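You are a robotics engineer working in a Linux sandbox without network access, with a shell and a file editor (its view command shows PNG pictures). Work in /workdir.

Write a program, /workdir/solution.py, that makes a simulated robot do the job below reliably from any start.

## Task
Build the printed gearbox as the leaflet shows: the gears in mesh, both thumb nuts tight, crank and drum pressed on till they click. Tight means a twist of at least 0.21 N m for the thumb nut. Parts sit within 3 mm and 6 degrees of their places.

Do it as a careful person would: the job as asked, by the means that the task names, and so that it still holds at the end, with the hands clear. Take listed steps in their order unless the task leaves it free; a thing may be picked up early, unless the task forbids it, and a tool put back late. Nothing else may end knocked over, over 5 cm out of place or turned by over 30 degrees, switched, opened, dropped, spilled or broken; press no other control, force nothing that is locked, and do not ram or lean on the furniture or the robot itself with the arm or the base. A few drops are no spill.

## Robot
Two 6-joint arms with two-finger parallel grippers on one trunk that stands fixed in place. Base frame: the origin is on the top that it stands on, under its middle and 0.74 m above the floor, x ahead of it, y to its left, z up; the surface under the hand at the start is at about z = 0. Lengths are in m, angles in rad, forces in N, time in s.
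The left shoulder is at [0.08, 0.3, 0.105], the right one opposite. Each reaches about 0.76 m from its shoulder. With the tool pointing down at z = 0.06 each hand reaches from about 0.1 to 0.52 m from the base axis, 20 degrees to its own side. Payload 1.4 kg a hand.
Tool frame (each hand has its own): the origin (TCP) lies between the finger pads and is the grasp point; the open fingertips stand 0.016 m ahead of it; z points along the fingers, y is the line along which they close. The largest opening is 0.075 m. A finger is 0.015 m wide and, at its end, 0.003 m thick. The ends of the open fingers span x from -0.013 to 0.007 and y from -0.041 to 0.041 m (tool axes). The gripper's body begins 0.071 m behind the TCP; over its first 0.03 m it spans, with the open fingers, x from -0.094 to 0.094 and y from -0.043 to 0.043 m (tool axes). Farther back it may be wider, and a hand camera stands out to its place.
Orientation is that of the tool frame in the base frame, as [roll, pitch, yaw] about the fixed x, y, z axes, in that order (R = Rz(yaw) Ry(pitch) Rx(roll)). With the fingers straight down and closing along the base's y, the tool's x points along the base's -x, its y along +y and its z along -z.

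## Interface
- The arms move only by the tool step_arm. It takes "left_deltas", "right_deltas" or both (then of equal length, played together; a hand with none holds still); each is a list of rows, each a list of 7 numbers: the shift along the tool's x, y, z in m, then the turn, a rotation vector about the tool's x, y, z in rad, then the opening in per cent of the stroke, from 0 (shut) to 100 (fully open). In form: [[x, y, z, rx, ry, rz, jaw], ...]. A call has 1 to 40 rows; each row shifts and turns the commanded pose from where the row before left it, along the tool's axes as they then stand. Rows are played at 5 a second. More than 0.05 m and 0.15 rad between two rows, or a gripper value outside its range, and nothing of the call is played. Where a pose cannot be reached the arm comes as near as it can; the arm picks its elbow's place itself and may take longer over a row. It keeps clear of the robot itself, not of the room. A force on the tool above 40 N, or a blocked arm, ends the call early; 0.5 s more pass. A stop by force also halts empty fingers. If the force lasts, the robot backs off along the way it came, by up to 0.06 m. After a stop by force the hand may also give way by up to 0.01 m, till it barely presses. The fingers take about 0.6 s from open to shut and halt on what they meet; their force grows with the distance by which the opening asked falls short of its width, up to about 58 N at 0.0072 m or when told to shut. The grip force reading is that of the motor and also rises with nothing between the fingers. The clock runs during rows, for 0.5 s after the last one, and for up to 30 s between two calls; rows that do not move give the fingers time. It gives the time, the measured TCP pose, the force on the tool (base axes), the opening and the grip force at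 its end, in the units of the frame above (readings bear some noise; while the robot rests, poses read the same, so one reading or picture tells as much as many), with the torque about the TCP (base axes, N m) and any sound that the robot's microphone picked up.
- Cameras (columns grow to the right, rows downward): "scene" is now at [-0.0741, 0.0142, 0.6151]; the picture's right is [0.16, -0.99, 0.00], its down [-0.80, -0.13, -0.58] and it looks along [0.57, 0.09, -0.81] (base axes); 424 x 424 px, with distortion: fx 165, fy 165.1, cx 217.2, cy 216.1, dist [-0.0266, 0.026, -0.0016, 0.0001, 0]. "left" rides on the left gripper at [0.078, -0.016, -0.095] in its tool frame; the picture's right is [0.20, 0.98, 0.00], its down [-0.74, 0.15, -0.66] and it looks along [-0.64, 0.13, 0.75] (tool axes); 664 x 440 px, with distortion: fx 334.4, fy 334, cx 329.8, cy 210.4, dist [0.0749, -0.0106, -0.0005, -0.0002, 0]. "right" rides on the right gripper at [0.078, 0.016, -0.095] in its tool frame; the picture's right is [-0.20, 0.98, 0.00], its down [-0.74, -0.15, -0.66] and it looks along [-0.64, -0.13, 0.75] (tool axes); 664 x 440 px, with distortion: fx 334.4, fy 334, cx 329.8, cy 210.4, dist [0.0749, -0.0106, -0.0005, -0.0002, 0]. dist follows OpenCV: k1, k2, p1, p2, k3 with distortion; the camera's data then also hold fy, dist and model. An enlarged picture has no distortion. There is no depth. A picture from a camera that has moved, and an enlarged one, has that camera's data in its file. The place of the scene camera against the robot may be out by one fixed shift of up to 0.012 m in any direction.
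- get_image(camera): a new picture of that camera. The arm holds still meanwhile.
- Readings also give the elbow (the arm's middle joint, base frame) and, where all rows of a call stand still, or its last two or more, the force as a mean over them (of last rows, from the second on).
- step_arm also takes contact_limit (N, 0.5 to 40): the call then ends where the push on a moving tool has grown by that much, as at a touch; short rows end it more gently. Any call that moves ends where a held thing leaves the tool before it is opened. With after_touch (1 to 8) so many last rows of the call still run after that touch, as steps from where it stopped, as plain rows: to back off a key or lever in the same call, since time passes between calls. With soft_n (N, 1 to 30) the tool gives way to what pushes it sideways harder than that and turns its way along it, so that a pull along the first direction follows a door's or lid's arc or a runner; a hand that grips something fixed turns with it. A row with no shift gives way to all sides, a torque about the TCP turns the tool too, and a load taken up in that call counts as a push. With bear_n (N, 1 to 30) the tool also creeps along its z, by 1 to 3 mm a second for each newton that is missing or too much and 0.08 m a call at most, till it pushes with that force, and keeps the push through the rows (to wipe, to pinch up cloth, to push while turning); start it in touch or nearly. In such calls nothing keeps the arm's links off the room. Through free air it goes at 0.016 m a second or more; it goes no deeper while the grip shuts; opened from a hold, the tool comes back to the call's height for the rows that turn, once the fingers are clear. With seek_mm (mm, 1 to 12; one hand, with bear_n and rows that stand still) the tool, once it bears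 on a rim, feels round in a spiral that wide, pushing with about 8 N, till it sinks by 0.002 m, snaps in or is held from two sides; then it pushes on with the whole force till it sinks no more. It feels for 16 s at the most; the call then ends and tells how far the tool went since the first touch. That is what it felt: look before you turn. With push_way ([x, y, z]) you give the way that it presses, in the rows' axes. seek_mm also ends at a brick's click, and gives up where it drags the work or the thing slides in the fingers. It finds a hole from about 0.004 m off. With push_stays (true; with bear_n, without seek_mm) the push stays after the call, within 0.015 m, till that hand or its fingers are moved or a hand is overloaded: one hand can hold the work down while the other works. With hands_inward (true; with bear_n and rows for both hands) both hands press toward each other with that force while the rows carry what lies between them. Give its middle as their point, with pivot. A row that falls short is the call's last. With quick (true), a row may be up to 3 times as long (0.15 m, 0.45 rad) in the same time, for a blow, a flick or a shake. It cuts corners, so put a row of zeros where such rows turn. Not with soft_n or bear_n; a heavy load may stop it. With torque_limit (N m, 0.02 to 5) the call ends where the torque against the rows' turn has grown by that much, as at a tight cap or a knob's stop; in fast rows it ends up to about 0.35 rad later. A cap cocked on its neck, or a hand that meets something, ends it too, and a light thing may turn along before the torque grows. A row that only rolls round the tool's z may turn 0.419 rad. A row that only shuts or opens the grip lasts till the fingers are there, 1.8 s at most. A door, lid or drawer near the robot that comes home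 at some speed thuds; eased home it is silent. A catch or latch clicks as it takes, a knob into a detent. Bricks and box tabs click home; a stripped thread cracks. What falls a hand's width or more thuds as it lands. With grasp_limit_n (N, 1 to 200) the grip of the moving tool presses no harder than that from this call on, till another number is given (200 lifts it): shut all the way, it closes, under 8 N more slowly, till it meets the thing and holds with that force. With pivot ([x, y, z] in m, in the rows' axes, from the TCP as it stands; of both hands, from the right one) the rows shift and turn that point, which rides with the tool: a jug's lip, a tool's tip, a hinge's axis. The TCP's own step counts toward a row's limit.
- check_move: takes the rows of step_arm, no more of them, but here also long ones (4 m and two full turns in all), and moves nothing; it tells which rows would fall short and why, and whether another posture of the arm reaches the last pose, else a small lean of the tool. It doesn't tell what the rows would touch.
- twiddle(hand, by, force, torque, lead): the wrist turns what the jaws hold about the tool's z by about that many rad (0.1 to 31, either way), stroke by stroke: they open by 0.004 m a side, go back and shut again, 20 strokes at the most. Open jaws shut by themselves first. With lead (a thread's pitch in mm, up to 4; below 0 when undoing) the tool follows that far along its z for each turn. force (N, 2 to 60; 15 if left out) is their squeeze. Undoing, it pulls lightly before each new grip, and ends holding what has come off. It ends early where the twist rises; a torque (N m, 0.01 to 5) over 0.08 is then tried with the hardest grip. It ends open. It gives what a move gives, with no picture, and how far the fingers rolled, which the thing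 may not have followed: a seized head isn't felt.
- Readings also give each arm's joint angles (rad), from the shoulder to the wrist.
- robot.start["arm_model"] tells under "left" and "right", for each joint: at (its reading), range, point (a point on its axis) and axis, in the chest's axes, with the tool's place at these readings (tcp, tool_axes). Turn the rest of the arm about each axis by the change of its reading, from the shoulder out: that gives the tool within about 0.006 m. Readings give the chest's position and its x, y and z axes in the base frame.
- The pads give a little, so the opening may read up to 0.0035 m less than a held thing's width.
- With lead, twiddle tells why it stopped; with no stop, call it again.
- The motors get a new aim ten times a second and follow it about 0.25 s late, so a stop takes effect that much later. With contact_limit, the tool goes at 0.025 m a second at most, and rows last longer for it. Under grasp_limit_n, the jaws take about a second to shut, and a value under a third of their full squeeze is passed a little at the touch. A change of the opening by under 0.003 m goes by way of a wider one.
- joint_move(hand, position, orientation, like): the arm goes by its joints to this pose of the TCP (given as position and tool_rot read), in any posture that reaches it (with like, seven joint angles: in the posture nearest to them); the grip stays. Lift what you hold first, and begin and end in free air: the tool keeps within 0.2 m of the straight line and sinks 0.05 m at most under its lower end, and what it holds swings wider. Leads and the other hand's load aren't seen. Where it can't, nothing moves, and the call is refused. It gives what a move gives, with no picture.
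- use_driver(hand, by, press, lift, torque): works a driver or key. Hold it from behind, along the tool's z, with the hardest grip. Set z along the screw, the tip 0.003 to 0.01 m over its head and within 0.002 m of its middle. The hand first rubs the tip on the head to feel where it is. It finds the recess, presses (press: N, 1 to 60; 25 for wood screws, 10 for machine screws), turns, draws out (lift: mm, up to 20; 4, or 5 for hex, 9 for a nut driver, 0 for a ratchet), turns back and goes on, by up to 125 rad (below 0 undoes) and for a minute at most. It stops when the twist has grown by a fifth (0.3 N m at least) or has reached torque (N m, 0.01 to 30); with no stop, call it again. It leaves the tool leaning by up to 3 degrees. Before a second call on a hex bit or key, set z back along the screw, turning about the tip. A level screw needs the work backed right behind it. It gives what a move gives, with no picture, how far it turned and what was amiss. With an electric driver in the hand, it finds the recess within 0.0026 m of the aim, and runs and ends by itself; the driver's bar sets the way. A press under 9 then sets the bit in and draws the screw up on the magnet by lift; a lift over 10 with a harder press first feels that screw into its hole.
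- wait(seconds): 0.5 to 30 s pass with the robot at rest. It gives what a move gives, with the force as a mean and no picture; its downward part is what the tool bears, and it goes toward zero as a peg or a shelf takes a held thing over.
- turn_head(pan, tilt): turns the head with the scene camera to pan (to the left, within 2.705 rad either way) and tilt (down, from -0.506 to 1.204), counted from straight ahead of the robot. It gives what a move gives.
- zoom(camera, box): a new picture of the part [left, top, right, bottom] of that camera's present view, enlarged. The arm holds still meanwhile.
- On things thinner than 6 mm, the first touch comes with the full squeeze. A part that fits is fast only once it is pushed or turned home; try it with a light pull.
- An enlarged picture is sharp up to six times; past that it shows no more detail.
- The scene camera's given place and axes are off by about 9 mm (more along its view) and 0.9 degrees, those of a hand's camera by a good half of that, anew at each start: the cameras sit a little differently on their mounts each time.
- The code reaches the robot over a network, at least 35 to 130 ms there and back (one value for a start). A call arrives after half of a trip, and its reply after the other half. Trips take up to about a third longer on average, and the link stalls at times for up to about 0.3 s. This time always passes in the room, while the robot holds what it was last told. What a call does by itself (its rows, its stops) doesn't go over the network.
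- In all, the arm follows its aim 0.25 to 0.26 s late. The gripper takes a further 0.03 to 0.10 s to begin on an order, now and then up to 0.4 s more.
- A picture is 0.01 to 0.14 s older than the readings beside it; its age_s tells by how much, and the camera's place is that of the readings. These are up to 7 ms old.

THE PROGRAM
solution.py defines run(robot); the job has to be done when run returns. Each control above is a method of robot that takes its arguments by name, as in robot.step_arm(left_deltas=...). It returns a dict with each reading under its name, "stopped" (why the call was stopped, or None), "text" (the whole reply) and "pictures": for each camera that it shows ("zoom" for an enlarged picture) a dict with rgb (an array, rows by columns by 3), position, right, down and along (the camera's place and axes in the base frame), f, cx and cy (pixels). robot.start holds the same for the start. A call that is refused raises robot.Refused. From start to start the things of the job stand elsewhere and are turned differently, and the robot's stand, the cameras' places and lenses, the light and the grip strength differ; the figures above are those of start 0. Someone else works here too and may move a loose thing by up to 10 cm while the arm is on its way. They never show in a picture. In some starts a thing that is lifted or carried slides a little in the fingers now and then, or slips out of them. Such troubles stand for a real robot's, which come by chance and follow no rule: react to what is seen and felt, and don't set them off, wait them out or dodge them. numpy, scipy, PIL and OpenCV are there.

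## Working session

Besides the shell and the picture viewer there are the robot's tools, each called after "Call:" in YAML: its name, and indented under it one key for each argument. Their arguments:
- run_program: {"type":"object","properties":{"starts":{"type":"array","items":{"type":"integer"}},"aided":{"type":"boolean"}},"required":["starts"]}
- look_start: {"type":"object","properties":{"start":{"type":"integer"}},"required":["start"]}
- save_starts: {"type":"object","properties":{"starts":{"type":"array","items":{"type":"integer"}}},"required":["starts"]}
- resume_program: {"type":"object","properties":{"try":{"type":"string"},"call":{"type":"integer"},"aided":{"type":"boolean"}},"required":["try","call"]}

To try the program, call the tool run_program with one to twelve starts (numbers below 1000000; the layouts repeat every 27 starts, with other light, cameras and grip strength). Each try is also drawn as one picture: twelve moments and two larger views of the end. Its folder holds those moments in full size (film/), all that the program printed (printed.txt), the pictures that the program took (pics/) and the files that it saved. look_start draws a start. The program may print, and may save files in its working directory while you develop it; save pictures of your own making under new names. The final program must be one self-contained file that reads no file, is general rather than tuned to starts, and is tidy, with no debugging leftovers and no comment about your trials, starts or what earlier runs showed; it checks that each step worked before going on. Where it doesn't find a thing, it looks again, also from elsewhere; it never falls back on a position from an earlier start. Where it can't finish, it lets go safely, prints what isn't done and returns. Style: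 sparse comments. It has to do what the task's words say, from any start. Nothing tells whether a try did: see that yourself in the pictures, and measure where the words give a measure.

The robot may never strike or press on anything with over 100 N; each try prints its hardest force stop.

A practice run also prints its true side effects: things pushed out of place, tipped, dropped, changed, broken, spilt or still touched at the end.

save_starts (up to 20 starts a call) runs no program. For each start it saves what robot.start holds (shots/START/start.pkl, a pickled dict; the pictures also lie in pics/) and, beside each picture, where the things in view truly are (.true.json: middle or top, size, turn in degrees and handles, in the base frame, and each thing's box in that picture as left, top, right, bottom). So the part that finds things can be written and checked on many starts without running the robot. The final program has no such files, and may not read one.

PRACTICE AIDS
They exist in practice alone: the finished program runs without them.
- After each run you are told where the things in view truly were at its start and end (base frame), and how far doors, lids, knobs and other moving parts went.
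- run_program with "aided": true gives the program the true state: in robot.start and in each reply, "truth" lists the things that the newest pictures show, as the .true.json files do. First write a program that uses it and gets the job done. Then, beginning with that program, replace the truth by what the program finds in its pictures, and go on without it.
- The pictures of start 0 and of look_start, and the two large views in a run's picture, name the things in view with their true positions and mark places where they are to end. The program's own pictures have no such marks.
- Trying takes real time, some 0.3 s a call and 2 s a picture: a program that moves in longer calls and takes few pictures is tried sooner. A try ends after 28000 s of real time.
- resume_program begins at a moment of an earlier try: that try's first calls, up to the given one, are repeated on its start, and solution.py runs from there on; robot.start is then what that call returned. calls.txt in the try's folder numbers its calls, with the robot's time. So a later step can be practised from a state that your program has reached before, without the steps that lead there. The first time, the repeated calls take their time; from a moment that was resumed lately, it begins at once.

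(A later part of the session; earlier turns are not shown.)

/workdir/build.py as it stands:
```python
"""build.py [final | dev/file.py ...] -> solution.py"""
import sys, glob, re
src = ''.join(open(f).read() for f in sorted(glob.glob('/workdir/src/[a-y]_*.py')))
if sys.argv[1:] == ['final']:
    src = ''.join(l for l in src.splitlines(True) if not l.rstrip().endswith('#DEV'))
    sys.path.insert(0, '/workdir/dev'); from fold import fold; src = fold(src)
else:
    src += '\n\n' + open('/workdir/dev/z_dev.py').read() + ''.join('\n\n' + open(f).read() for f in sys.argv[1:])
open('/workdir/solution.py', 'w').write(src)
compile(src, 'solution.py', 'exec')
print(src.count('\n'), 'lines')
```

```bash
cd /workdir && python3 build.py final && python3 dev/lint.py; sed -n 1,620p solution.py
```

```text
2266 lines
longest [134, 134, 134, 135, 135, 135, 135, 135] over 140: 0
"""Builds the printed gearbox. Lengths are in mm, poses are 4 x 4 matrices."""
import re
from collections import namedtuple
from contextlib import contextmanager, suppress
from copy import copy
from itertools import accumulate, product

import cv2
import numpy as np
from scipy.linalg import eigh
from scipy.spatial import ConvexHull
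from scipy.spatial.transform import Rotation

UP = np.array([0., 0., 1.])
DEG = np.pi / 180


def rot(w):
    w = np.asarray(w, float)
    if w.ndim == 1:
        return cv2.Rodrigues(w)[0]
    return Rotation.from_rotvec(w.reshape(-1, 3)).as_matrix().reshape(*w.shape, 3)


def rotvec(R):
    return Rotation.from_matrix(R).as_rotvec()


def pose(p=(0, 0, 0), R=np.eye(3)):
    T = np.zeros(np.broadcast_shapes(np.shape(p)[:-1], R.shape[:-2]) + (4, 4))
    T[..., :3, :3], T[..., :3, 3], T[..., 3, 3] = R, p, 1
    return T


def flat(x, y, z=0., yaw=0.):
    return pose((x, y, z), rot(np.multiply.outer(yaw, UP)))


def inv(T):
    return pose(-T[:3, :3].T @ T[:3, 3], T[:3, :3].T)


def apply(T, X):
    if T.ndim == 2:
        return np.asarray(X, float) @ T[:3, :3].T + T[:3, 3]
    return np.asarray(X, float) @ T[..., :3, :3].swapaxes(-1, -2) + T[..., None, :3, 3]


def shifted(T, d):
    return pose(T[..., :3, 3] + d, T[..., :3, :3])


def spun(T, centre, angle):
    """T turned clockwise, as seen from above, about the upright through centre."""
    return flat(*centre, -np.asarray(angle)) @ pose(-centre) @ T


def twist(T):
    return np.r_[rotvec(T[:3, :3]), T[:3, 3]]


def untwist(x):
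    return pose(x[3:], rot(x[:3]))


def adjoint(T):
    R = T[:3, :3]
    return np.block([[R, 0 * R], [np.cross(T[:3, 3], R.T).T, R]])


def between(A, B, count):
    """Poses on the straight way from A to B, both included."""
    k = np.linspace(0, 1, count)[:, None]
    return pose(A[:3, 3] + k * (B[:3, 3] - A[:3, 3]), A[:3, :3] @ rot(k * rotvec(A[:3, :3].T @ B[:3, :3])))


def unit(v):
    return v / np.maximum(np.linalg.norm(v, axis=-1, keepdims=True), 1e-12)


def yaw_of(T):
    return np.arctan2(T[1, 0], T[0, 0])


def lean_of(T):
    return np.arccos(np.clip(T[2, 2], -1, 1))


def tool_down(yaw, tilt=0.):
    """Fingers down, the camera looking toward yaw; a positive tilt points the fingers that way too."""
    return rot(UP * yaw) @ rot((0, -tilt, 0)) @ np.diag([-1., 1., -1.])


class Chain:
    """Kinematics of one arm. Joints: turret, shoulder, elbow, wrist pitch, wrist swing, roll."""
    USED = [0, 1, 3, 4, 5, 6]
    SQUARE = np.array([0, 0, 1, 1, 1, 0]) * np.pi / 2

    def __init__(self, model, chest):
        at, self.limits, point, axis = (np.array(model[k], float)[self.USED] for k in ('at', 'range', 'point', 'axis'))
        self.limits[2, 0] = .4
        self.zero, self.points, self.axes = at, point * 1e3 + chest, unit(axis)
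        self.tcp = pose(np.array(model['tcp']) * 1e3 + chest, Rotation.from_matrix(np.array(model['tool_axes']).T).as_matrix())
        self.tcp, (self.points, self.axes) = self.forward(self.SQUARE), self.lines(self.SQUARE)
        self.zero, self.sense = self.SQUARE, np.sign(self.axes[0, 2])
        foot, shoulder, elbow, pitch, hinge, roll = self.points
        self.foot = foot[:2]
        self.shoulder = np.array([shoulder[0] - foot[0], shoulder[2]])
        self.upper, self.fore = elbow[2] - shoulder[2], (pitch - elbow)[[0, 2]]
        self.drop = pitch[2] - hinge[2]
        self.wrist = apply(inv(self.tcp), (roll[0], roll[1], hinge[2]))

    def links(self, q):
        """How each link has moved from the square posture."""
        R = rot(self.axes * (q - self.zero)[..., None])
        turns = np.moveaxis(pose(self.points - (R @ self.points[..., None])[..., 0], R), -3, 0)
        return list(accumulate(turns, np.matmul))

    def forward(self, q):
        return self.links(q)[5] @ self.tcp

    def lines(self, q):
        M = np.array(self.links(q))
        return apply(M, self.points[:, None])[:, 0], (M[:, :3, :3] @ self.axes[..., None])[..., 0]

    def levers(self, q):
        """How much farther out than usual the weight hangs from shoulder, elbow and wrist."""
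        slope = q[..., 1] + q[..., 2] - np.pi / 2
        hand = 150 * np.cos(slope + q[..., 3])
        fore = self.fore[0] * np.cos(slope) + self.fore[1] * np.sin(slope) + .6 * hand
        return np.stack([self.upper * np.sin(q[..., 1]) + fore - 350, fore - 250, hand], -1) / 300

    def solve(self, T):
        """Joint angles for one pose or a stack of poses; NaN where the arm is too short."""
        R = T[..., :3, :3]
        w = T[..., :3, 3] + R @ self.wrist
        bearing = np.arctan2(w[..., 1] - self.foot[1], w[..., 0] - self.foot[0])
        c, s = np.cos(bearing), np.sin(bearing)
        out, side = np.stack([c, s, 0 * c], -1), np.stack([-s, c, 0 * c], -1)
        z = R[..., 2]
        tilt = np.arctan2((z * out).sum(-1), -z[..., 2])
        r = np.hypot(w[..., 0] - self.foot[0], w[..., 1] - self.foot[1]) - self.drop * np.sin(tilt) - self.shoulder[0]
        h = w[..., 2] + self.drop * np.cos(tilt) - self.shoulder[1]
        a, b, d = self.upper, np.hypot(*self.fore), np.hypot(r, h)
        with np.errstate(invalid='ignore'):
            q1 = np.arctan2(r, h) - np.arccos((a * a + d * d - b * b) / (2 * a * d))
            q2 = np.arccos((d * d - a * a - b * b) / (2 * a * b)) + np.arctan2(self.fore[1], self.fore[0])
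        hinge = out * np.cos(tilt)[..., None] + UP * np.sin(tilt)[..., None]
        q4 = np.pi / 2 - self.sense * np.arcsin(np.clip((z * side).sum(-1), -1, 1))
        q5 = self.sense * np.arctan2((hinge * R[..., 1]).sum(-1), -(hinge * R[..., 0]).sum(-1))
        return np.stack([self.sense * bearing, q1, q2, np.pi - tilt - q1 - q2, q4, q5], -1)

    def margin(self, q):
        """Distance to the nearest joint limit; negative where the pose is out of reach."""
        return np.nan_to_num(np.minimum(q - self.limits[:, 0], self.limits[:, 1] - q).min(-1), nan=-1.)


# The log chroma (R/G, B/G) of each material against that of the table.
HUES = {'grey': (-.11, .21), 'yellow': (.09, -.5), 'orange': (.45, -.46), 'green': (-.58, -.23), 'blue': (-.52, .73)}
COLOURS = ['table', 'white', 'black', *HUES]


def ramp(x, low, high):
    return np.clip((x - low) / (high - low), 0, 1)


def sample(image, P):
    P = P.astype(np.float32)
    return cv2.remap(image, P[..., 0], P[..., 1], cv2.INTER_LINEAR, borderMode=cv2.BORDER_REPLICATE)


def camera_of(picture):
    axes = np.array([picture['right'], picture['down'], picture['along']]).T
    return pose(np.array(picture['position']) * 1e3, Rotation.from_matrix(axes).as_matrix())


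def log_colours(rgb):
    logs = np.log(cv2.GaussianBlur(rgb.astype(np.float32), (0, 0), 1) + 4)
    return logs[..., [0, 2]] - logs[..., 1:2], logs.mean(2)


def table_chroma(picture):
    """The colour that the table has for this camera."""
    X = apply(inv(camera_of(picture)), box(np.arange(120, 480, 5), np.arange(-380, 400, 5), [0]))
    P = X[:, :2] / np.maximum(X[:, 2:], 5) * picture['f'] + (picture['cx'], picture['cy'])
    chroma = sample(log_colours(picture['rgb'])[0], P[None, ((P > 0) & (P < picture['rgb'].shape[1::-1])).all(1)])[0]
    greyness = chroma @ HUES['grey']
    mode = np.median(chroma[greyness < np.median(greyness)], 0)
    for width in (.1, .06, .04):
        near = np.linalg.norm(chroma - mode, axis=1) < width
        mode = chroma[near].mean(0) if near.any() else mode
    return mode


class View:
    """An undistorted picture, the pose of its camera, and the pixels that are of no use."""

    def __init__(self, picture, table):
        self.rgb, self.f, self.centre = picture['rgb'], picture['f'], np.array([picture['cx'], picture['cy']])
        self.camera, self.size = camera_of(picture), np.array(self.rgb.shape[1::-1])
        self.sharp = cv2.GaussianBlur(self.rgb.astype(np.float32), (0, 0), .6)
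        chroma, level = log_colours(self.rgb)
        few = chroma[::5, ::5].reshape(-1, 2)
        for _ in range(2):
            near = np.linalg.norm(few - table, axis=1) < .05
            table = few[near].mean(0) if near.mean() > .08 else table
        self.chroma, self.maps = chroma - table, {}
        weight = self.colour('table')
        mean = float((weight * level).sum() / weight.sum()) if weight.mean() > .02 else 4.5
        for blur in (14, 4):
            small = [cv2.GaussianBlur(cv2.resize(a, None, fx=.125, fy=.125, interpolation=cv2.INTER_AREA), (0, 0), blur)
                     for a in (weight * level, weight)]
            self.level = level - cv2.resize((small[0] + .02 * mean) / (small[1] + .02), tuple(map(int, self.size)))
            weight = weight * (self.level > -.45)
        self.blind = np.zeros(self.rgb.shape[:2], np.uint8)

    def colour(self, name):
        """How well each pixel matches a material, from 0 to 1."""
        if name not in self.maps:
            grey = np.float32(HUES['grey'])
            if name == 'table':
                p = ramp(np.linalg.norm(self.chroma, axis=2), .16, .09)
            elif name == 'white':
                p = ramp(self.chroma @ unit(grey), .05, .12) * ramp(np.linalg.norm(self.chroma - grey, axis=2), .3, .22)
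                p = p * ramp(self.level, -.9, -.6)
            elif name == 'black':
                p = ramp(np.linalg.norm(self.chroma - grey * .7, axis=2), .45, .3)
                p = p * ramp(self.level - .2 * (1 - self.colour('table')), -.45, -.75)
            else:
                hue = np.float32(HUES[name])
                along = self.chroma @ unit(hue)
                across = np.abs(self.chroma @ unit(hue[::-1] * np.float32([1, -1])))
                size = np.linalg.norm(hue)
                p = ramp(along, .3 * size, .65 * size) * ramp(across - .3 * along, .12, .04)
                if name == 'grey':
                    p = p * ramp(along, .6, .45)
            self.maps[name] = p.astype(np.float32)
        return self.maps[name]

    def edges(self, width):
        """For eight directions, how surely an edge lies across it within so many pixels."""
        if width not in self.maps:
            smooth = cv2.GaussianBlur(self.sharp, (0, 0), .5 + width / 5)
            gx, gy = (cv2.Sobel(smooth, cv2.CV_32F, *order) for order in ((1, 0), (0, 1)))
            slopes = [np.linalg.norm(gx * np.cos(a) + gy * np.sin(a), axis=2) for a in np.arange(8, dtype=np.float32) * np.pi / 8]
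            gain = (1 + width / 3) / (smooth.mean(2) + 20)
            self.maps[width] = [cv2.dilate(np.tanh(np.maximum(slopes[k] - 1.5 * slopes[k - 4], 0) * gain), np.ones((width, width)))
                                for k in range(8)]
        return self.maps[width]

    def project(self, X):
        return X[..., :2] / np.maximum(X[..., 2:], 5) * self.f + self.centre

    def pixel(self, X):
        return self.project(apply(inv(self.camera), X))

    def scale(self, X):
        """Pixels to the mm at a point."""
        return self.f / max(apply(inv(self.camera), X)[2], 50)

    def ground(self, P, z=0.):
        """Where the rays through the pixels P meet the height z."""
        rays = np.concatenate([(P - self.centre) / self.f, np.ones_like(P[..., :1])], -1) @ self.camera[:3, :3].T
        return self.camera[:3, 3] + rays * (z - self.camera[2, 3]) / np.minimum(rays[..., 2:], -1e-3)

    def paint(self, mask, hulls, T, value=1):
        M = inv(self.camera) @ T
        for vertices in hulls:
            X = apply(M, vertices)
            if X[:, 2].max() > 20:
                P = np.round(np.clip(self.project(X), -2e4, 2e4) * 16).astype(np.int32)
                cv2.fillConvexPoly(mask, cv2.convexHull(P), value, shift=4)
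        return mask

    def hide(self, hulls, T, margin):
        """Marks what stands in the way as blind, with a margin in pixels."""
        mask = self.paint(np.zeros_like(self.blind), hulls, T)
        self.blind |= cv2.distanceTransform(1 - mask, cv2.DIST_L2, 3) <= margin

    def fork(self, blind=1):
        view = copy(self)
        view.blind = blind * self.blind
        return view

    def hide_balls(self, centres, radii):
        for X, r in zip(apply(inv(self.camera), centres), radii):
            if X[2] > r:
                cv2.circle(self.blind, np.round(self.project(X)).astype(int).tolist(),
                           int(r * self.f * np.linalg.norm(X) / X[2] ** 2), 1, -1)

    def usable(self, P, border=3):
        inside = ((P > border) & (P < self.size - 1 - border)).all(-1)
        x, y = np.moveaxis(np.clip(np.round(P), 0, self.size - 1).astype(int), -1, 0)
        return inside & (self.blind[y, x] == 0)


class Shape:
    """Convex solids (vertices, colour, whether their creases show; None for one that only hides others)
    and flat outlines (points, colour within)."""

    def __init__(self, solids, outlines=()):
        self.solids, self.outlines = list(solids), list(outlines)
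        self.hulls = [np.array(s[0], float) for s in self.solids]
        self.colours = np.array([COLOURS.index(s[1]) if s[1] else -1 for s in self.solids])
        edges, planes, volumes = [], [], []
        for vertices, colour, (_, _, creases) in zip(self.hulls, self.colours, self.solids):
            hull = ConvexHull(vertices)
            volumes.append(hull.volume)
            planes.append(hull.equations[np.unique(hull.equations.round(3), axis=0, return_index=True)[1]])
            i, k = np.nonzero(hull.neighbors > np.arange(len(hull.neighbors))[:, None])
            n1, n2 = hull.equations[i, :3], hull.equations[hull.neighbors[i, k], :3]
            a, b = vertices[hull.simplices[i, (k + 1) % 3]], vertices[hull.simplices[i, (k + 2) % 3]]
            bend = (n1 * n2).sum(1)
            rows = np.c_[a, b, n1, n2, bool(creases) & (bend < .5), np.full(len(a), colour), np.zeros(len(a))]
            edges.append(rows[(bend < .99999) & (creases is not None)])
        for points, colour in self.outlines:
            a = np.array(points, float)
            b = np.roll(a, -1, 0)
            out = unit(np.cross(b - a, UP))
            edges.append(np.c_[a, b, np.where(a[:, 2:] > 0, UP, -UP), out, np.zeros(len(a)),
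                               np.full(len(a), COLOURS.index(colour) if colour else -1), np.ones(len(a))])
        self.edges = np.vstack(edges)
        self.planes, self.first = np.vstack(planes).astype(np.float32), np.cumsum([0] + [len(p) for p in planes[:-1]])
        self.vertices = np.vstack(self.hulls)
        self.middle = (self.vertices.min(0) + self.vertices.max(0)) / 2
        self.centroid = np.average([vertices.mean(0) for vertices in self.hulls], 0, volumes)
        self.radius = np.linalg.norm(self.vertices - self.middle, axis=1).max()
        ways = np.array([(np.cos(a), np.sin(a), z) for a in np.arange(12) * np.pi / 6 for z in (-2, 2)])
        self.outermost = self.vertices[np.unique((self.vertices @ ways.T).argmax(0))]

    def crossing(self, X, eye, shrink):
        """Where each ray from the eye (0) through X (1) enters each solid; infinite for a miss."""
        start = (self.planes[:, :3] @ eye + self.planes[:, 3] + shrink).astype(np.float32)
< truncated lines 336-343 >
... across the line of sight, and the colour
        within wherever the edge parts it from another one (else -1)."""
        M = inv(view.camera) @ T
        eye, e = inv(M)[:3, 3], self.edges
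        front = [((eye - e[:, :3]) * e[:, k:k + 3]).sum(1) > 0 for k in (6, 9)]
        rim = np.where(e[:, 14] > 0, front[0], front[0] != front[1])
        keep = rim | (front[0] & front[1] & (e[:, 12] > 0))
        e, rim = e[keep], rim[keep]
        ends = [apply(M, e[:, k:k + 3]) for k in (0, 3)]
        depth = np.maximum(np.maximum(ends[0][:, 2], ends[1][:, 2]), 60)
        length = np.linalg.norm(np.cross(e[:, 3:6] - e[:, :3], unit(e[:, :3] - eye)), axis=1) * view.f / depth
        run = np.r_[0, np.cumsum(length)]
        at = np.interp(np.arange(spacing / 2, run[-1], spacing), run, np.arange(len(run)))
        i = at.astype(int)
        e, rim = e[i], rim[i]
        X = e[:, :3] + (e[:, 3:6] - e[:, :3]) * (at - i)[:, None]
        keep = view.usable(view.project(apply(M, X))) & (apply(M, X)[:, 2] > 30)
        e, rim, X = e[keep], rim[keep], X[keep]
        N = unit(np.cross(e[:, 3:6] - e[:, :3], X - eye))
        N *= np.where((N * (e[:, 9:12] + e[:, 6:9] * (1 - e[:, 14:]))).sum(1) < 0, -1, 1)[:, None]
        keep = self.crossing(X + .1 * N, eye, .08).min(1, initial=np.inf) > 1
        e, rim, X, N = e[keep], rim[keep], X[keep], N[keep]
        behind = self.crossing(X + .7 * N, eye, 0)
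        same = np.isfinite(behind).any(1) & (self.colours[behind.argmin(1)] == e[:, 13])
        return X, N, np.where(rim & (~same | (e[:, 14] > 0)), e[:, 13], -1).astype(int)


def find_edges(view, P, n, colour, reach, by_colour):
    """Looks along the normals n from the pixels P for the best edge; gives its offset and its weight."""
    step = max(.5, reach / 16)
    lag = 2 if by_colour else 1
    pad = 6
    k = step * np.arange(-np.ceil(reach / step) - pad, np.ceil(reach / step) + pad + 1)
    Q = P[:, None] + n[:, None] * k[:, None]
    side = n[:, None, ::-1] * [1, -1] * 1.5
    strip = (sample(view.sharp, Q) + sample(view.sharp, Q + side) + sample(view.sharp, Q - side)) / 3
    ahead = lambda a, d: a[:, pad + d:a.shape[1] - pad + d]
    change = ahead(strip, lag) - ahead(strip, -lag)
    grey = change.mean(2, keepdims=True)
    strength = np.sqrt(grey[..., 0] ** 2 + 1.5 * ((change - grey) ** 2).sum(2))
    light = (ahead(strip, 4) + ahead(strip, -4)).mean(2) / 2 + 20
    score = np.tanh(strength / light / .25)
    for c in set(colour) - {-1}:
        p = sample(view.colour(COLOURS[c]), Q[colour == c])
        drop = np.clip((ahead(p, -6) + ahead(p, -3) - ahead(p, 3) - ahead(p, 6)) / 2, 0, 1)
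        score[colour == c] = drop * (.3 + score[colour == c]) if by_colour else (.25 + drop) * score[colour == c] * 1.5
    if by_colour:
        score[colour < 0] = 0
    k = k[pad:-pad]
    rank = score * (1 + 1e-3 * strength) * np.exp(-.5 * (k / (.8 * reach)) ** 2) * ahead(view.usable(Q), 0)
    if not by_colour:
        rank[:, 1:-1] *= (strength[:, 1:-1] >= strength[:, :-2]) & (strength[:, 1:-1] >= strength[:, 2:])
    j, i = 1 + rank[:, 1:-1].argmax(1), np.arange(len(P))
    a, b, c = (strength[i, j + d] for d in (-1, 0, 1))
    offset = k[j] + step * np.clip(.5 * (a - c) / np.minimum(a - 2 * b + c, -1e-6), -.5, .5)
    return offset, np.minimum(2 * score[i, j], 1) * (rank[i, j] > 0)


class Fit:
    """The pose of a shape in a view, found from a guess by its edges.

    The guess is trusted to sigma: turns about the shape's x, y, z (degrees), then shifts along them.
    reach is how far off, in pixels, the guess may lie."""

    def __init__(self, view, shape, guess, sigma, reach, start=None, spacing=5):
        self.T, self.cover = guess if start is None else start, np.eye(6) * 1e6
        self.share = self.count = self.merit = self.support = 0.
        prior = np.diag(1 / (np.array(sigma) * np.repeat([DEG, 1], 3)) ** 2)
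        reaches = [r for r in reach * .62 ** np.arange(12) if r > 3.5] + [3.5, 3, 2.5]
        made = np.inf
        for reach in reaches:
            if reach < made * .45 or reach == 3:
                X, N, colour = shape.marks(view, self.T, spacing * (2 if reach > 8 else 1))
                made = reach
            if len(X) < 12:
                self.share = 0.
                return
            M = inv(view.camera) @ self.T
            P = view.project(apply(M, X))
            n = unit(view.project(apply(M, X + .1 * N)) - P)
            offset, weight = find_edges(view, P, n, colour, reach, reach > 8 and colour.max() >= 0)
            Q = P + n * offset[:, None]
            for scale in np.array([.6, .35, .2, .2]) * reach:
                M = inv(view.camera) @ self.T
                Y = apply(M, X)
                miss = ((Q - view.project(Y)) * n).sum(1)
                push = (np.c_[n, -(n * Y[:, :2]).sum(1) / Y[:, 2]] * view.f / Y[:, 2:]) @ M[:3, :3]
                J = np.c_[np.cross(X, push), push]
                w = weight / (1 + (miss / scale) ** 2) ** 2 / scale ** 2 * min(.5, 40 / len(X))
                H = J.T @ (J * w[:, None]) + prior
                d = np.linalg.solve(H, J.T @ (w * miss) + prior @ twist(inv(self.T) @ guess))
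                self.T = self.T @ untwist(d)
        good = weight * (np.abs(miss) < 1.2)
        outer = colour >= 0 if (colour >= 0).sum() > 10 else colour < 99
        self.share, self.count, self.merit, self.cover = good[outer].mean(), good.sum(), (good - .35).sum(), np.linalg.inv(H)
        borne, offered = (J.T @ (J * w[:, None]) for w in (good, np.ones(len(J))))
        self.support = eigh(borne + 20 * prior, offered + 40 * prior, eigvals_only=True)[0]


def match(view, shape, T, colour, radius):
    """Slides the silhouette at T over the picture by up to radius pixels; gives the scores and their pixels."""
    P = view.pixel(apply(T, shape.vertices))
    span = np.ptp(P, axis=0)
    zoom = min(1., 36 / span.min(), 160 / span.max())
    rim = int(np.clip(.16 * span.min() * zoom, 2, 6))
    corner, play = P.min(0) - (rim + 1) / zoom, int(radius * zoom) + 1
    size = (span * zoom + 2 * rim + 4).astype(int)

    def stencil(hulls):
        mask = np.zeros(size[::-1], np.uint8)
        for hull in hulls:
            points = np.round((view.pixel(apply(T, hull)) - corner) * zoom * 16).astype(np.int32)
            cv2.fillConvexPoly(mask, cv2.convexHull(points), 1, shift=4)
        return mask

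    def contrast(image, inner, outer):
        warp = lambda a: cv2.warpAffine(a, np.c_[np.eye(2) * zoom, play - corner * zoom], tuple(map(int, size + 2 * play)))
        seen = warp(1 - view.blind.astype(np.float32))
        image = warp(cv2.blur(image, (int(1 / zoom) | 1,) * 2)) * seen
        mean = lambda a, mask: cv2.matchTemplate(a, (mask / max(mask.sum(), 1)).astype(np.float32), cv2.TM_CCORR)
        return np.subtract(*[mean(image, mask) / np.maximum(mean(seen, mask), .6) for mask in (inner, outer)])

    mask = stencil(shape.hulls)
    around = cv2.dilate(mask, cv2.getStructuringElement(cv2.MORPH_ELLIPSE, (2 * rim + 1,) * 2)) - mask
    scores = contrast(view.colour(colour), mask > stencil([bore for bore, _ in shape.outlines[:1]]), around)
    if colour == 'white' and T[2, 2] > .9:
        # A white tube hardly stands out from the table, but its bore does from its top.
        bore = shape.outlines[0][0]
        face, hole = stencil([bore * (1.5, 1.5, 1)]) - stencil([bore]), stencil([bore * (.7, .7, 1)])
        scores = np.sqrt(np.clip(scores, 0, 1) * np.clip(contrast(view.level, face, hole) / .55, 0, 1))
    shift = (np.stack(np.meshgrid(*[np.arange(2 * play + 1)] * 2), -1) - play) / zoom
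    return scores, view.pixel(apply(T, shape.middle)) + shift


def match_edges(view, shape, T, colour, radius):
    """As match, for a thing that has the colour of what lies behind it."""
    scale, play = view.scale(T[:3, 3]), int(radius) + 1
    X, N, _ = shape.marks(view.fork(0), T, 1.5 * scale)
    P = view.pixel(apply(T, X))
    n = view.pixel(apply(T, X + .1 * N)) - P
    maps = view.edges(int(2 * scale) | 1)
    window = lambda image, p: cv2.getRectSubPix(image, (2 * play + 1,) * 2, tuple(map(float, p)), patchType=cv2.CV_32F)
    found, seen, clear = *np.zeros((2, 2 * play + 1, 2 * play + 1)), np.pad(1 - view.blind[1:-1, 1:-1], 1)
    for p, k in zip(P, np.round(np.arctan2(n[:, 1], n[:, 0]) * 8 / np.pi).astype(int) % 8):
        usable = window(clear, p)
        found, seen = found + usable * window(maps[k], p), seen + usable
    middle = view.pixel(apply(T, shape.middle))
    scores = found / np.maximum(seen, max(.8 * len(P), 60)) * window(cv2.blur(view.colour(colour), (int(8 * scale) | 1,) * 2), middle)
    return scores, middle + np.stack(np.meshgrid(*[np.arange(-play, play + 1)] * 2), -1)


def circle(r, z, x=0., y=0., n=40):
    a = np.arange(n) * 2 * np.pi / n
    return np.c_[x + r * np.cos(a), y + r * np.sin(a), np.full(n, z)]


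def rod(r, z0, z1, c0=0., c1=0., x=0., y=0., n=40):
    """A cylinder with the chamfers c0 and c1."""
    return np.vstack([circle(a, z, x, y, n) for a, z in ((r - c0, z0), (r, z0 + c0), (r, z1 - c1), (r - c1, z1))])


def box(xs, ys, zs):
    return np.array([(x, y, z) for x in xs for y in ys for z in zs], float)


def slab(x, y, z, c0=.5, c1=.5):
    return np.vstack([box((c - x, x - c), (c - y, y - c), [h]) for c, h in ((c0, 0), (0, c0), (0, z - c1), (c1, z))])


def teeth(count, sections, z, phase=0.):
    """Sections of a tooth: radius, half width, half height."""
    one = np.vstack([box([r], (-w, w), (z - h, z + h)) for r, w, h in sections])
    return [apply(flat(0, 0, 0, phase + k * 2 * np.pi / count), one) for k in range(count)]


def wheel(z):
    return ([rod(21.8, z, z + 10, .3, .3)]
            + teeth(20, [(21.3, 2.1, 3.3), (24.4, 1.8, 3.4), (27.4, .6, 3.5), (21.3, .3, 5), (25, .3, 4.4)], z + 5))


def pinion(z, phase=0.):
    return teeth(10, [(9, 1.3, 4.4), (12.3, 1.7, 4.1), (14.85, .5, 4.2), (9, .3, 5), (12.6, .3, 4.8)], z + 5, phase)


def solid(colour, hulls, holes=()):
    return Shape([(v, colour, False) for v in hulls], [(h, None) for h in holes])


PINS = dict(zip('ABCD', [(38.1 * (k - 1.5), 0.) for k in range(4)]))
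POSTS = {'threaded 1': (-105.15, -17.), 'plain 1': (-105.15, 17.), 'plain 2': (105.15, -17.), 'threaded 2': (105.15, 17.)}
SPOTS = {**PINS, **POSTS}
TOPS = {'A': 42, 'B': 54, 'C': 54, 'D': 42, 'threaded 1': 66, 'threaded 2': 66, 'plain 1': 54, 'plain 2': 54}
LABELS = [(np.array([(x0, -43, 12), (x0 + 44, -43, 12), (x0 + 44, -32, 12), (x0, -32, 12)]), c)
          for x0, c in ((-79.15, 'orange'), (35.15, 'green'))]
BASE_LINES = LABELS + [(box((-124.8, 124.8), (-44.8, 44.8), [11.85])[[0, 2, 3, 1]], None)]

SHAPES = {
    'base': Shape([(slab(125, 45, 12, 1.7), 'grey', False)] + [(rod(4, 11, TOPS[k], 0, 1, *SPOTS[k], 24), None, False) for k in SPOTS],
                  BASE_LINES),
    'cover': Shape([(slab(118, 28, 8), 'grey', True)], [(circle(8.6 if k in 'AD' else 4.6, 8, *SPOTS[k]), None) for k in SPOTS]),
    'pillar': solid('white', [rod(8, 0, 34, .5, .5)], [circle(4.75, 34)]),
    'long spacer': solid('black', [rod(8, 0, 22, .5, .5)], [circle(4.6, 22)]),
    'short spacer': solid('yellow', [rod(8, 0, 11, .5, .5)], [circle(4.75, 11)]),
    'thumb nut': solid('yellow', [rod(13.25, 4.7, 14, .35, .35), rod(8, 0, 8)]
                       + teeth(18, [(12.7, 1.7, 4.65), (13.05, 1.7, 4.3), (14, .6, 4.3)], 9.35),
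                       [circle(4.3, 14), circle(4.3, 0)]),
    'winding drum': solid('green', [rod(20, 0, 3, .5, .5), rod(20, 15, 18, .5, .5), rod(14, 1, 17)], [circle(5.2, 18)]),
    'crank': solid('orange', [rod(11, 0, 11.7, .6, .6), rod(7.4, 0, 7.7, .5, .5, 27.7), box((8, 27.7), (-6.8, 6.8), (.3, 7.4)),
                              np.vstack([circle(r, z, 27.7) for r, z in ((5.8, 7), (7, 27.1), (5, 30))])],
                   [circle(5.1, 11.7), circle(5.1, 0)]),
    'input pinion': solid('orange', [rod(9.45, 0, 10, .3, .3), rod(8, 9, 44.5, 0, .5), rod(4.8, 40, 56, 0, 1.3)] + pinion(0),
                          [circle(4.3, 0)]),
    'output gear': solid('green', wheel(0) + [rod(8, 9, 22.2, 0, .6), rod(4.8, 20, 34, 0, 1.3)], [circle(4.3, 0)]),
    'double gear': solid('blue', wheel(0) + [rod(9.45, 9, 22, 0, .4)] + pinion(11.2, 9 * DEG), [circle(4.3, 22), circle(4.3, 0)]),
}
PLAIN = {kind: Shape([(v, None, creases) for v, _, creases in shape.solids], shape.outlines) for kind, shape in SHAPES.items()}


def fingers(gap):
    tip = np.vstack([box((-2.9, 7), (.45, 2.2), [16]), box((-33.2, 7.7), (.75, 9.65), [-25])])
    root = np.vstack([box((-14.5, 7.2), (.75, .9), [2]), box((-58.3, 8.3), (2.65, 24.1), (-55.2, -75))])
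    return [(v + (0, gap / 2, 0)) * (1, side, 1) for v in (tip, root) for side in (1, -1)]


PALM = box((-95, 12), (-56, 56), (-68, -90))


def hand_balls(gap, eye):
    """Balls (x, y, z, radius) over the fingers and around the gripper's body and its camera."""
    balls = []
    for z, back, thick, r in ((16, -5, 2.5, 0), (11, -9, 3.5, 0), (5, -14, 4.5, 0), (-2, -20, 6, 0), (-10, -27, 7.5, .5),
                              (-19, -36, 10, 1), (-29, -46, 13.5, 2), (-41, -60, 19, 4), (-55, -76, 24, 6)):
        xs = np.linspace(back, 7.5, min(int((7.5 - back) / 7) + 2, 7))
        balls += [(x, side * (gap / 2 + y), z, r) for x in xs for y in (.5, thick) for side in (1, -1)]
    balls += [(x, y, -78, 20) for x in (-84, -56, -28, 0) for y in (-42, -14, 14, 42)]
    balls += [(-44, 0, -108, 38), (-44, 0, -140, 38), (50, eye[1, 3], -100, 15), (25, eye[1, 3], -100, 15)]
    balls += [(*apply(eye, (0, 0, -11.5)), 18), *[(*corner, 6) for corner in apply(eye, box((-12, 12), (-12, 12), (-23, 0)))]]
    return np.array(balls)


class Trouble(Exception):
    """A step that has to be tried afresh."""


class Stopped(Trouble):
    """A move that ended before its goal."""


class Dropped(Stopped):
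    """A move during which the part left the fingers."""

    def __init__(self, kind, place):
        super().__init__(f'the {kind} slipped out of the fingers')
        self.place = place


class NoWay(Trouble):
    """A move that was given up before it began."""


class Calibration:
    """A Kalman filter over what the readings leave out. For each arm: the camera's mount, six joint offsets
    and three sags. Then the scene camera's mount, and the turn and place of the gearbox base."""
    BASE = slice(36, 39)

    def __init__(self):
        arm = np.r_[[.5 * DEG] * 3, 4, 4, 8, np.array([2.5] * 6 + [1.3, 1.3, 1.]) * DEG]
        self.x, self.cover = np.zeros(39), np.diag(np.r_[arm, arm, [.8 * DEG] * 3, 7, 7, 10, 0, 0, 0] ** 2)

    @property
    def base(self):
        yaw, x, y = self.x[self.BASE]
        return flat(x, y, 0, yaw)

    def set_base(self, T):
        self.x[self.BASE], self.cover[self.BASE], self.cover[:, self.BASE] = (yaw_of(T), *T[:2, 3]), 0, 0
        self.loosen_base(10, 40)

    def loosen_base(self, degrees, mm):
        self.cover[self.BASE, self.BASE] += np.diag([degrees * DEG, mm, mm]) ** 2
```

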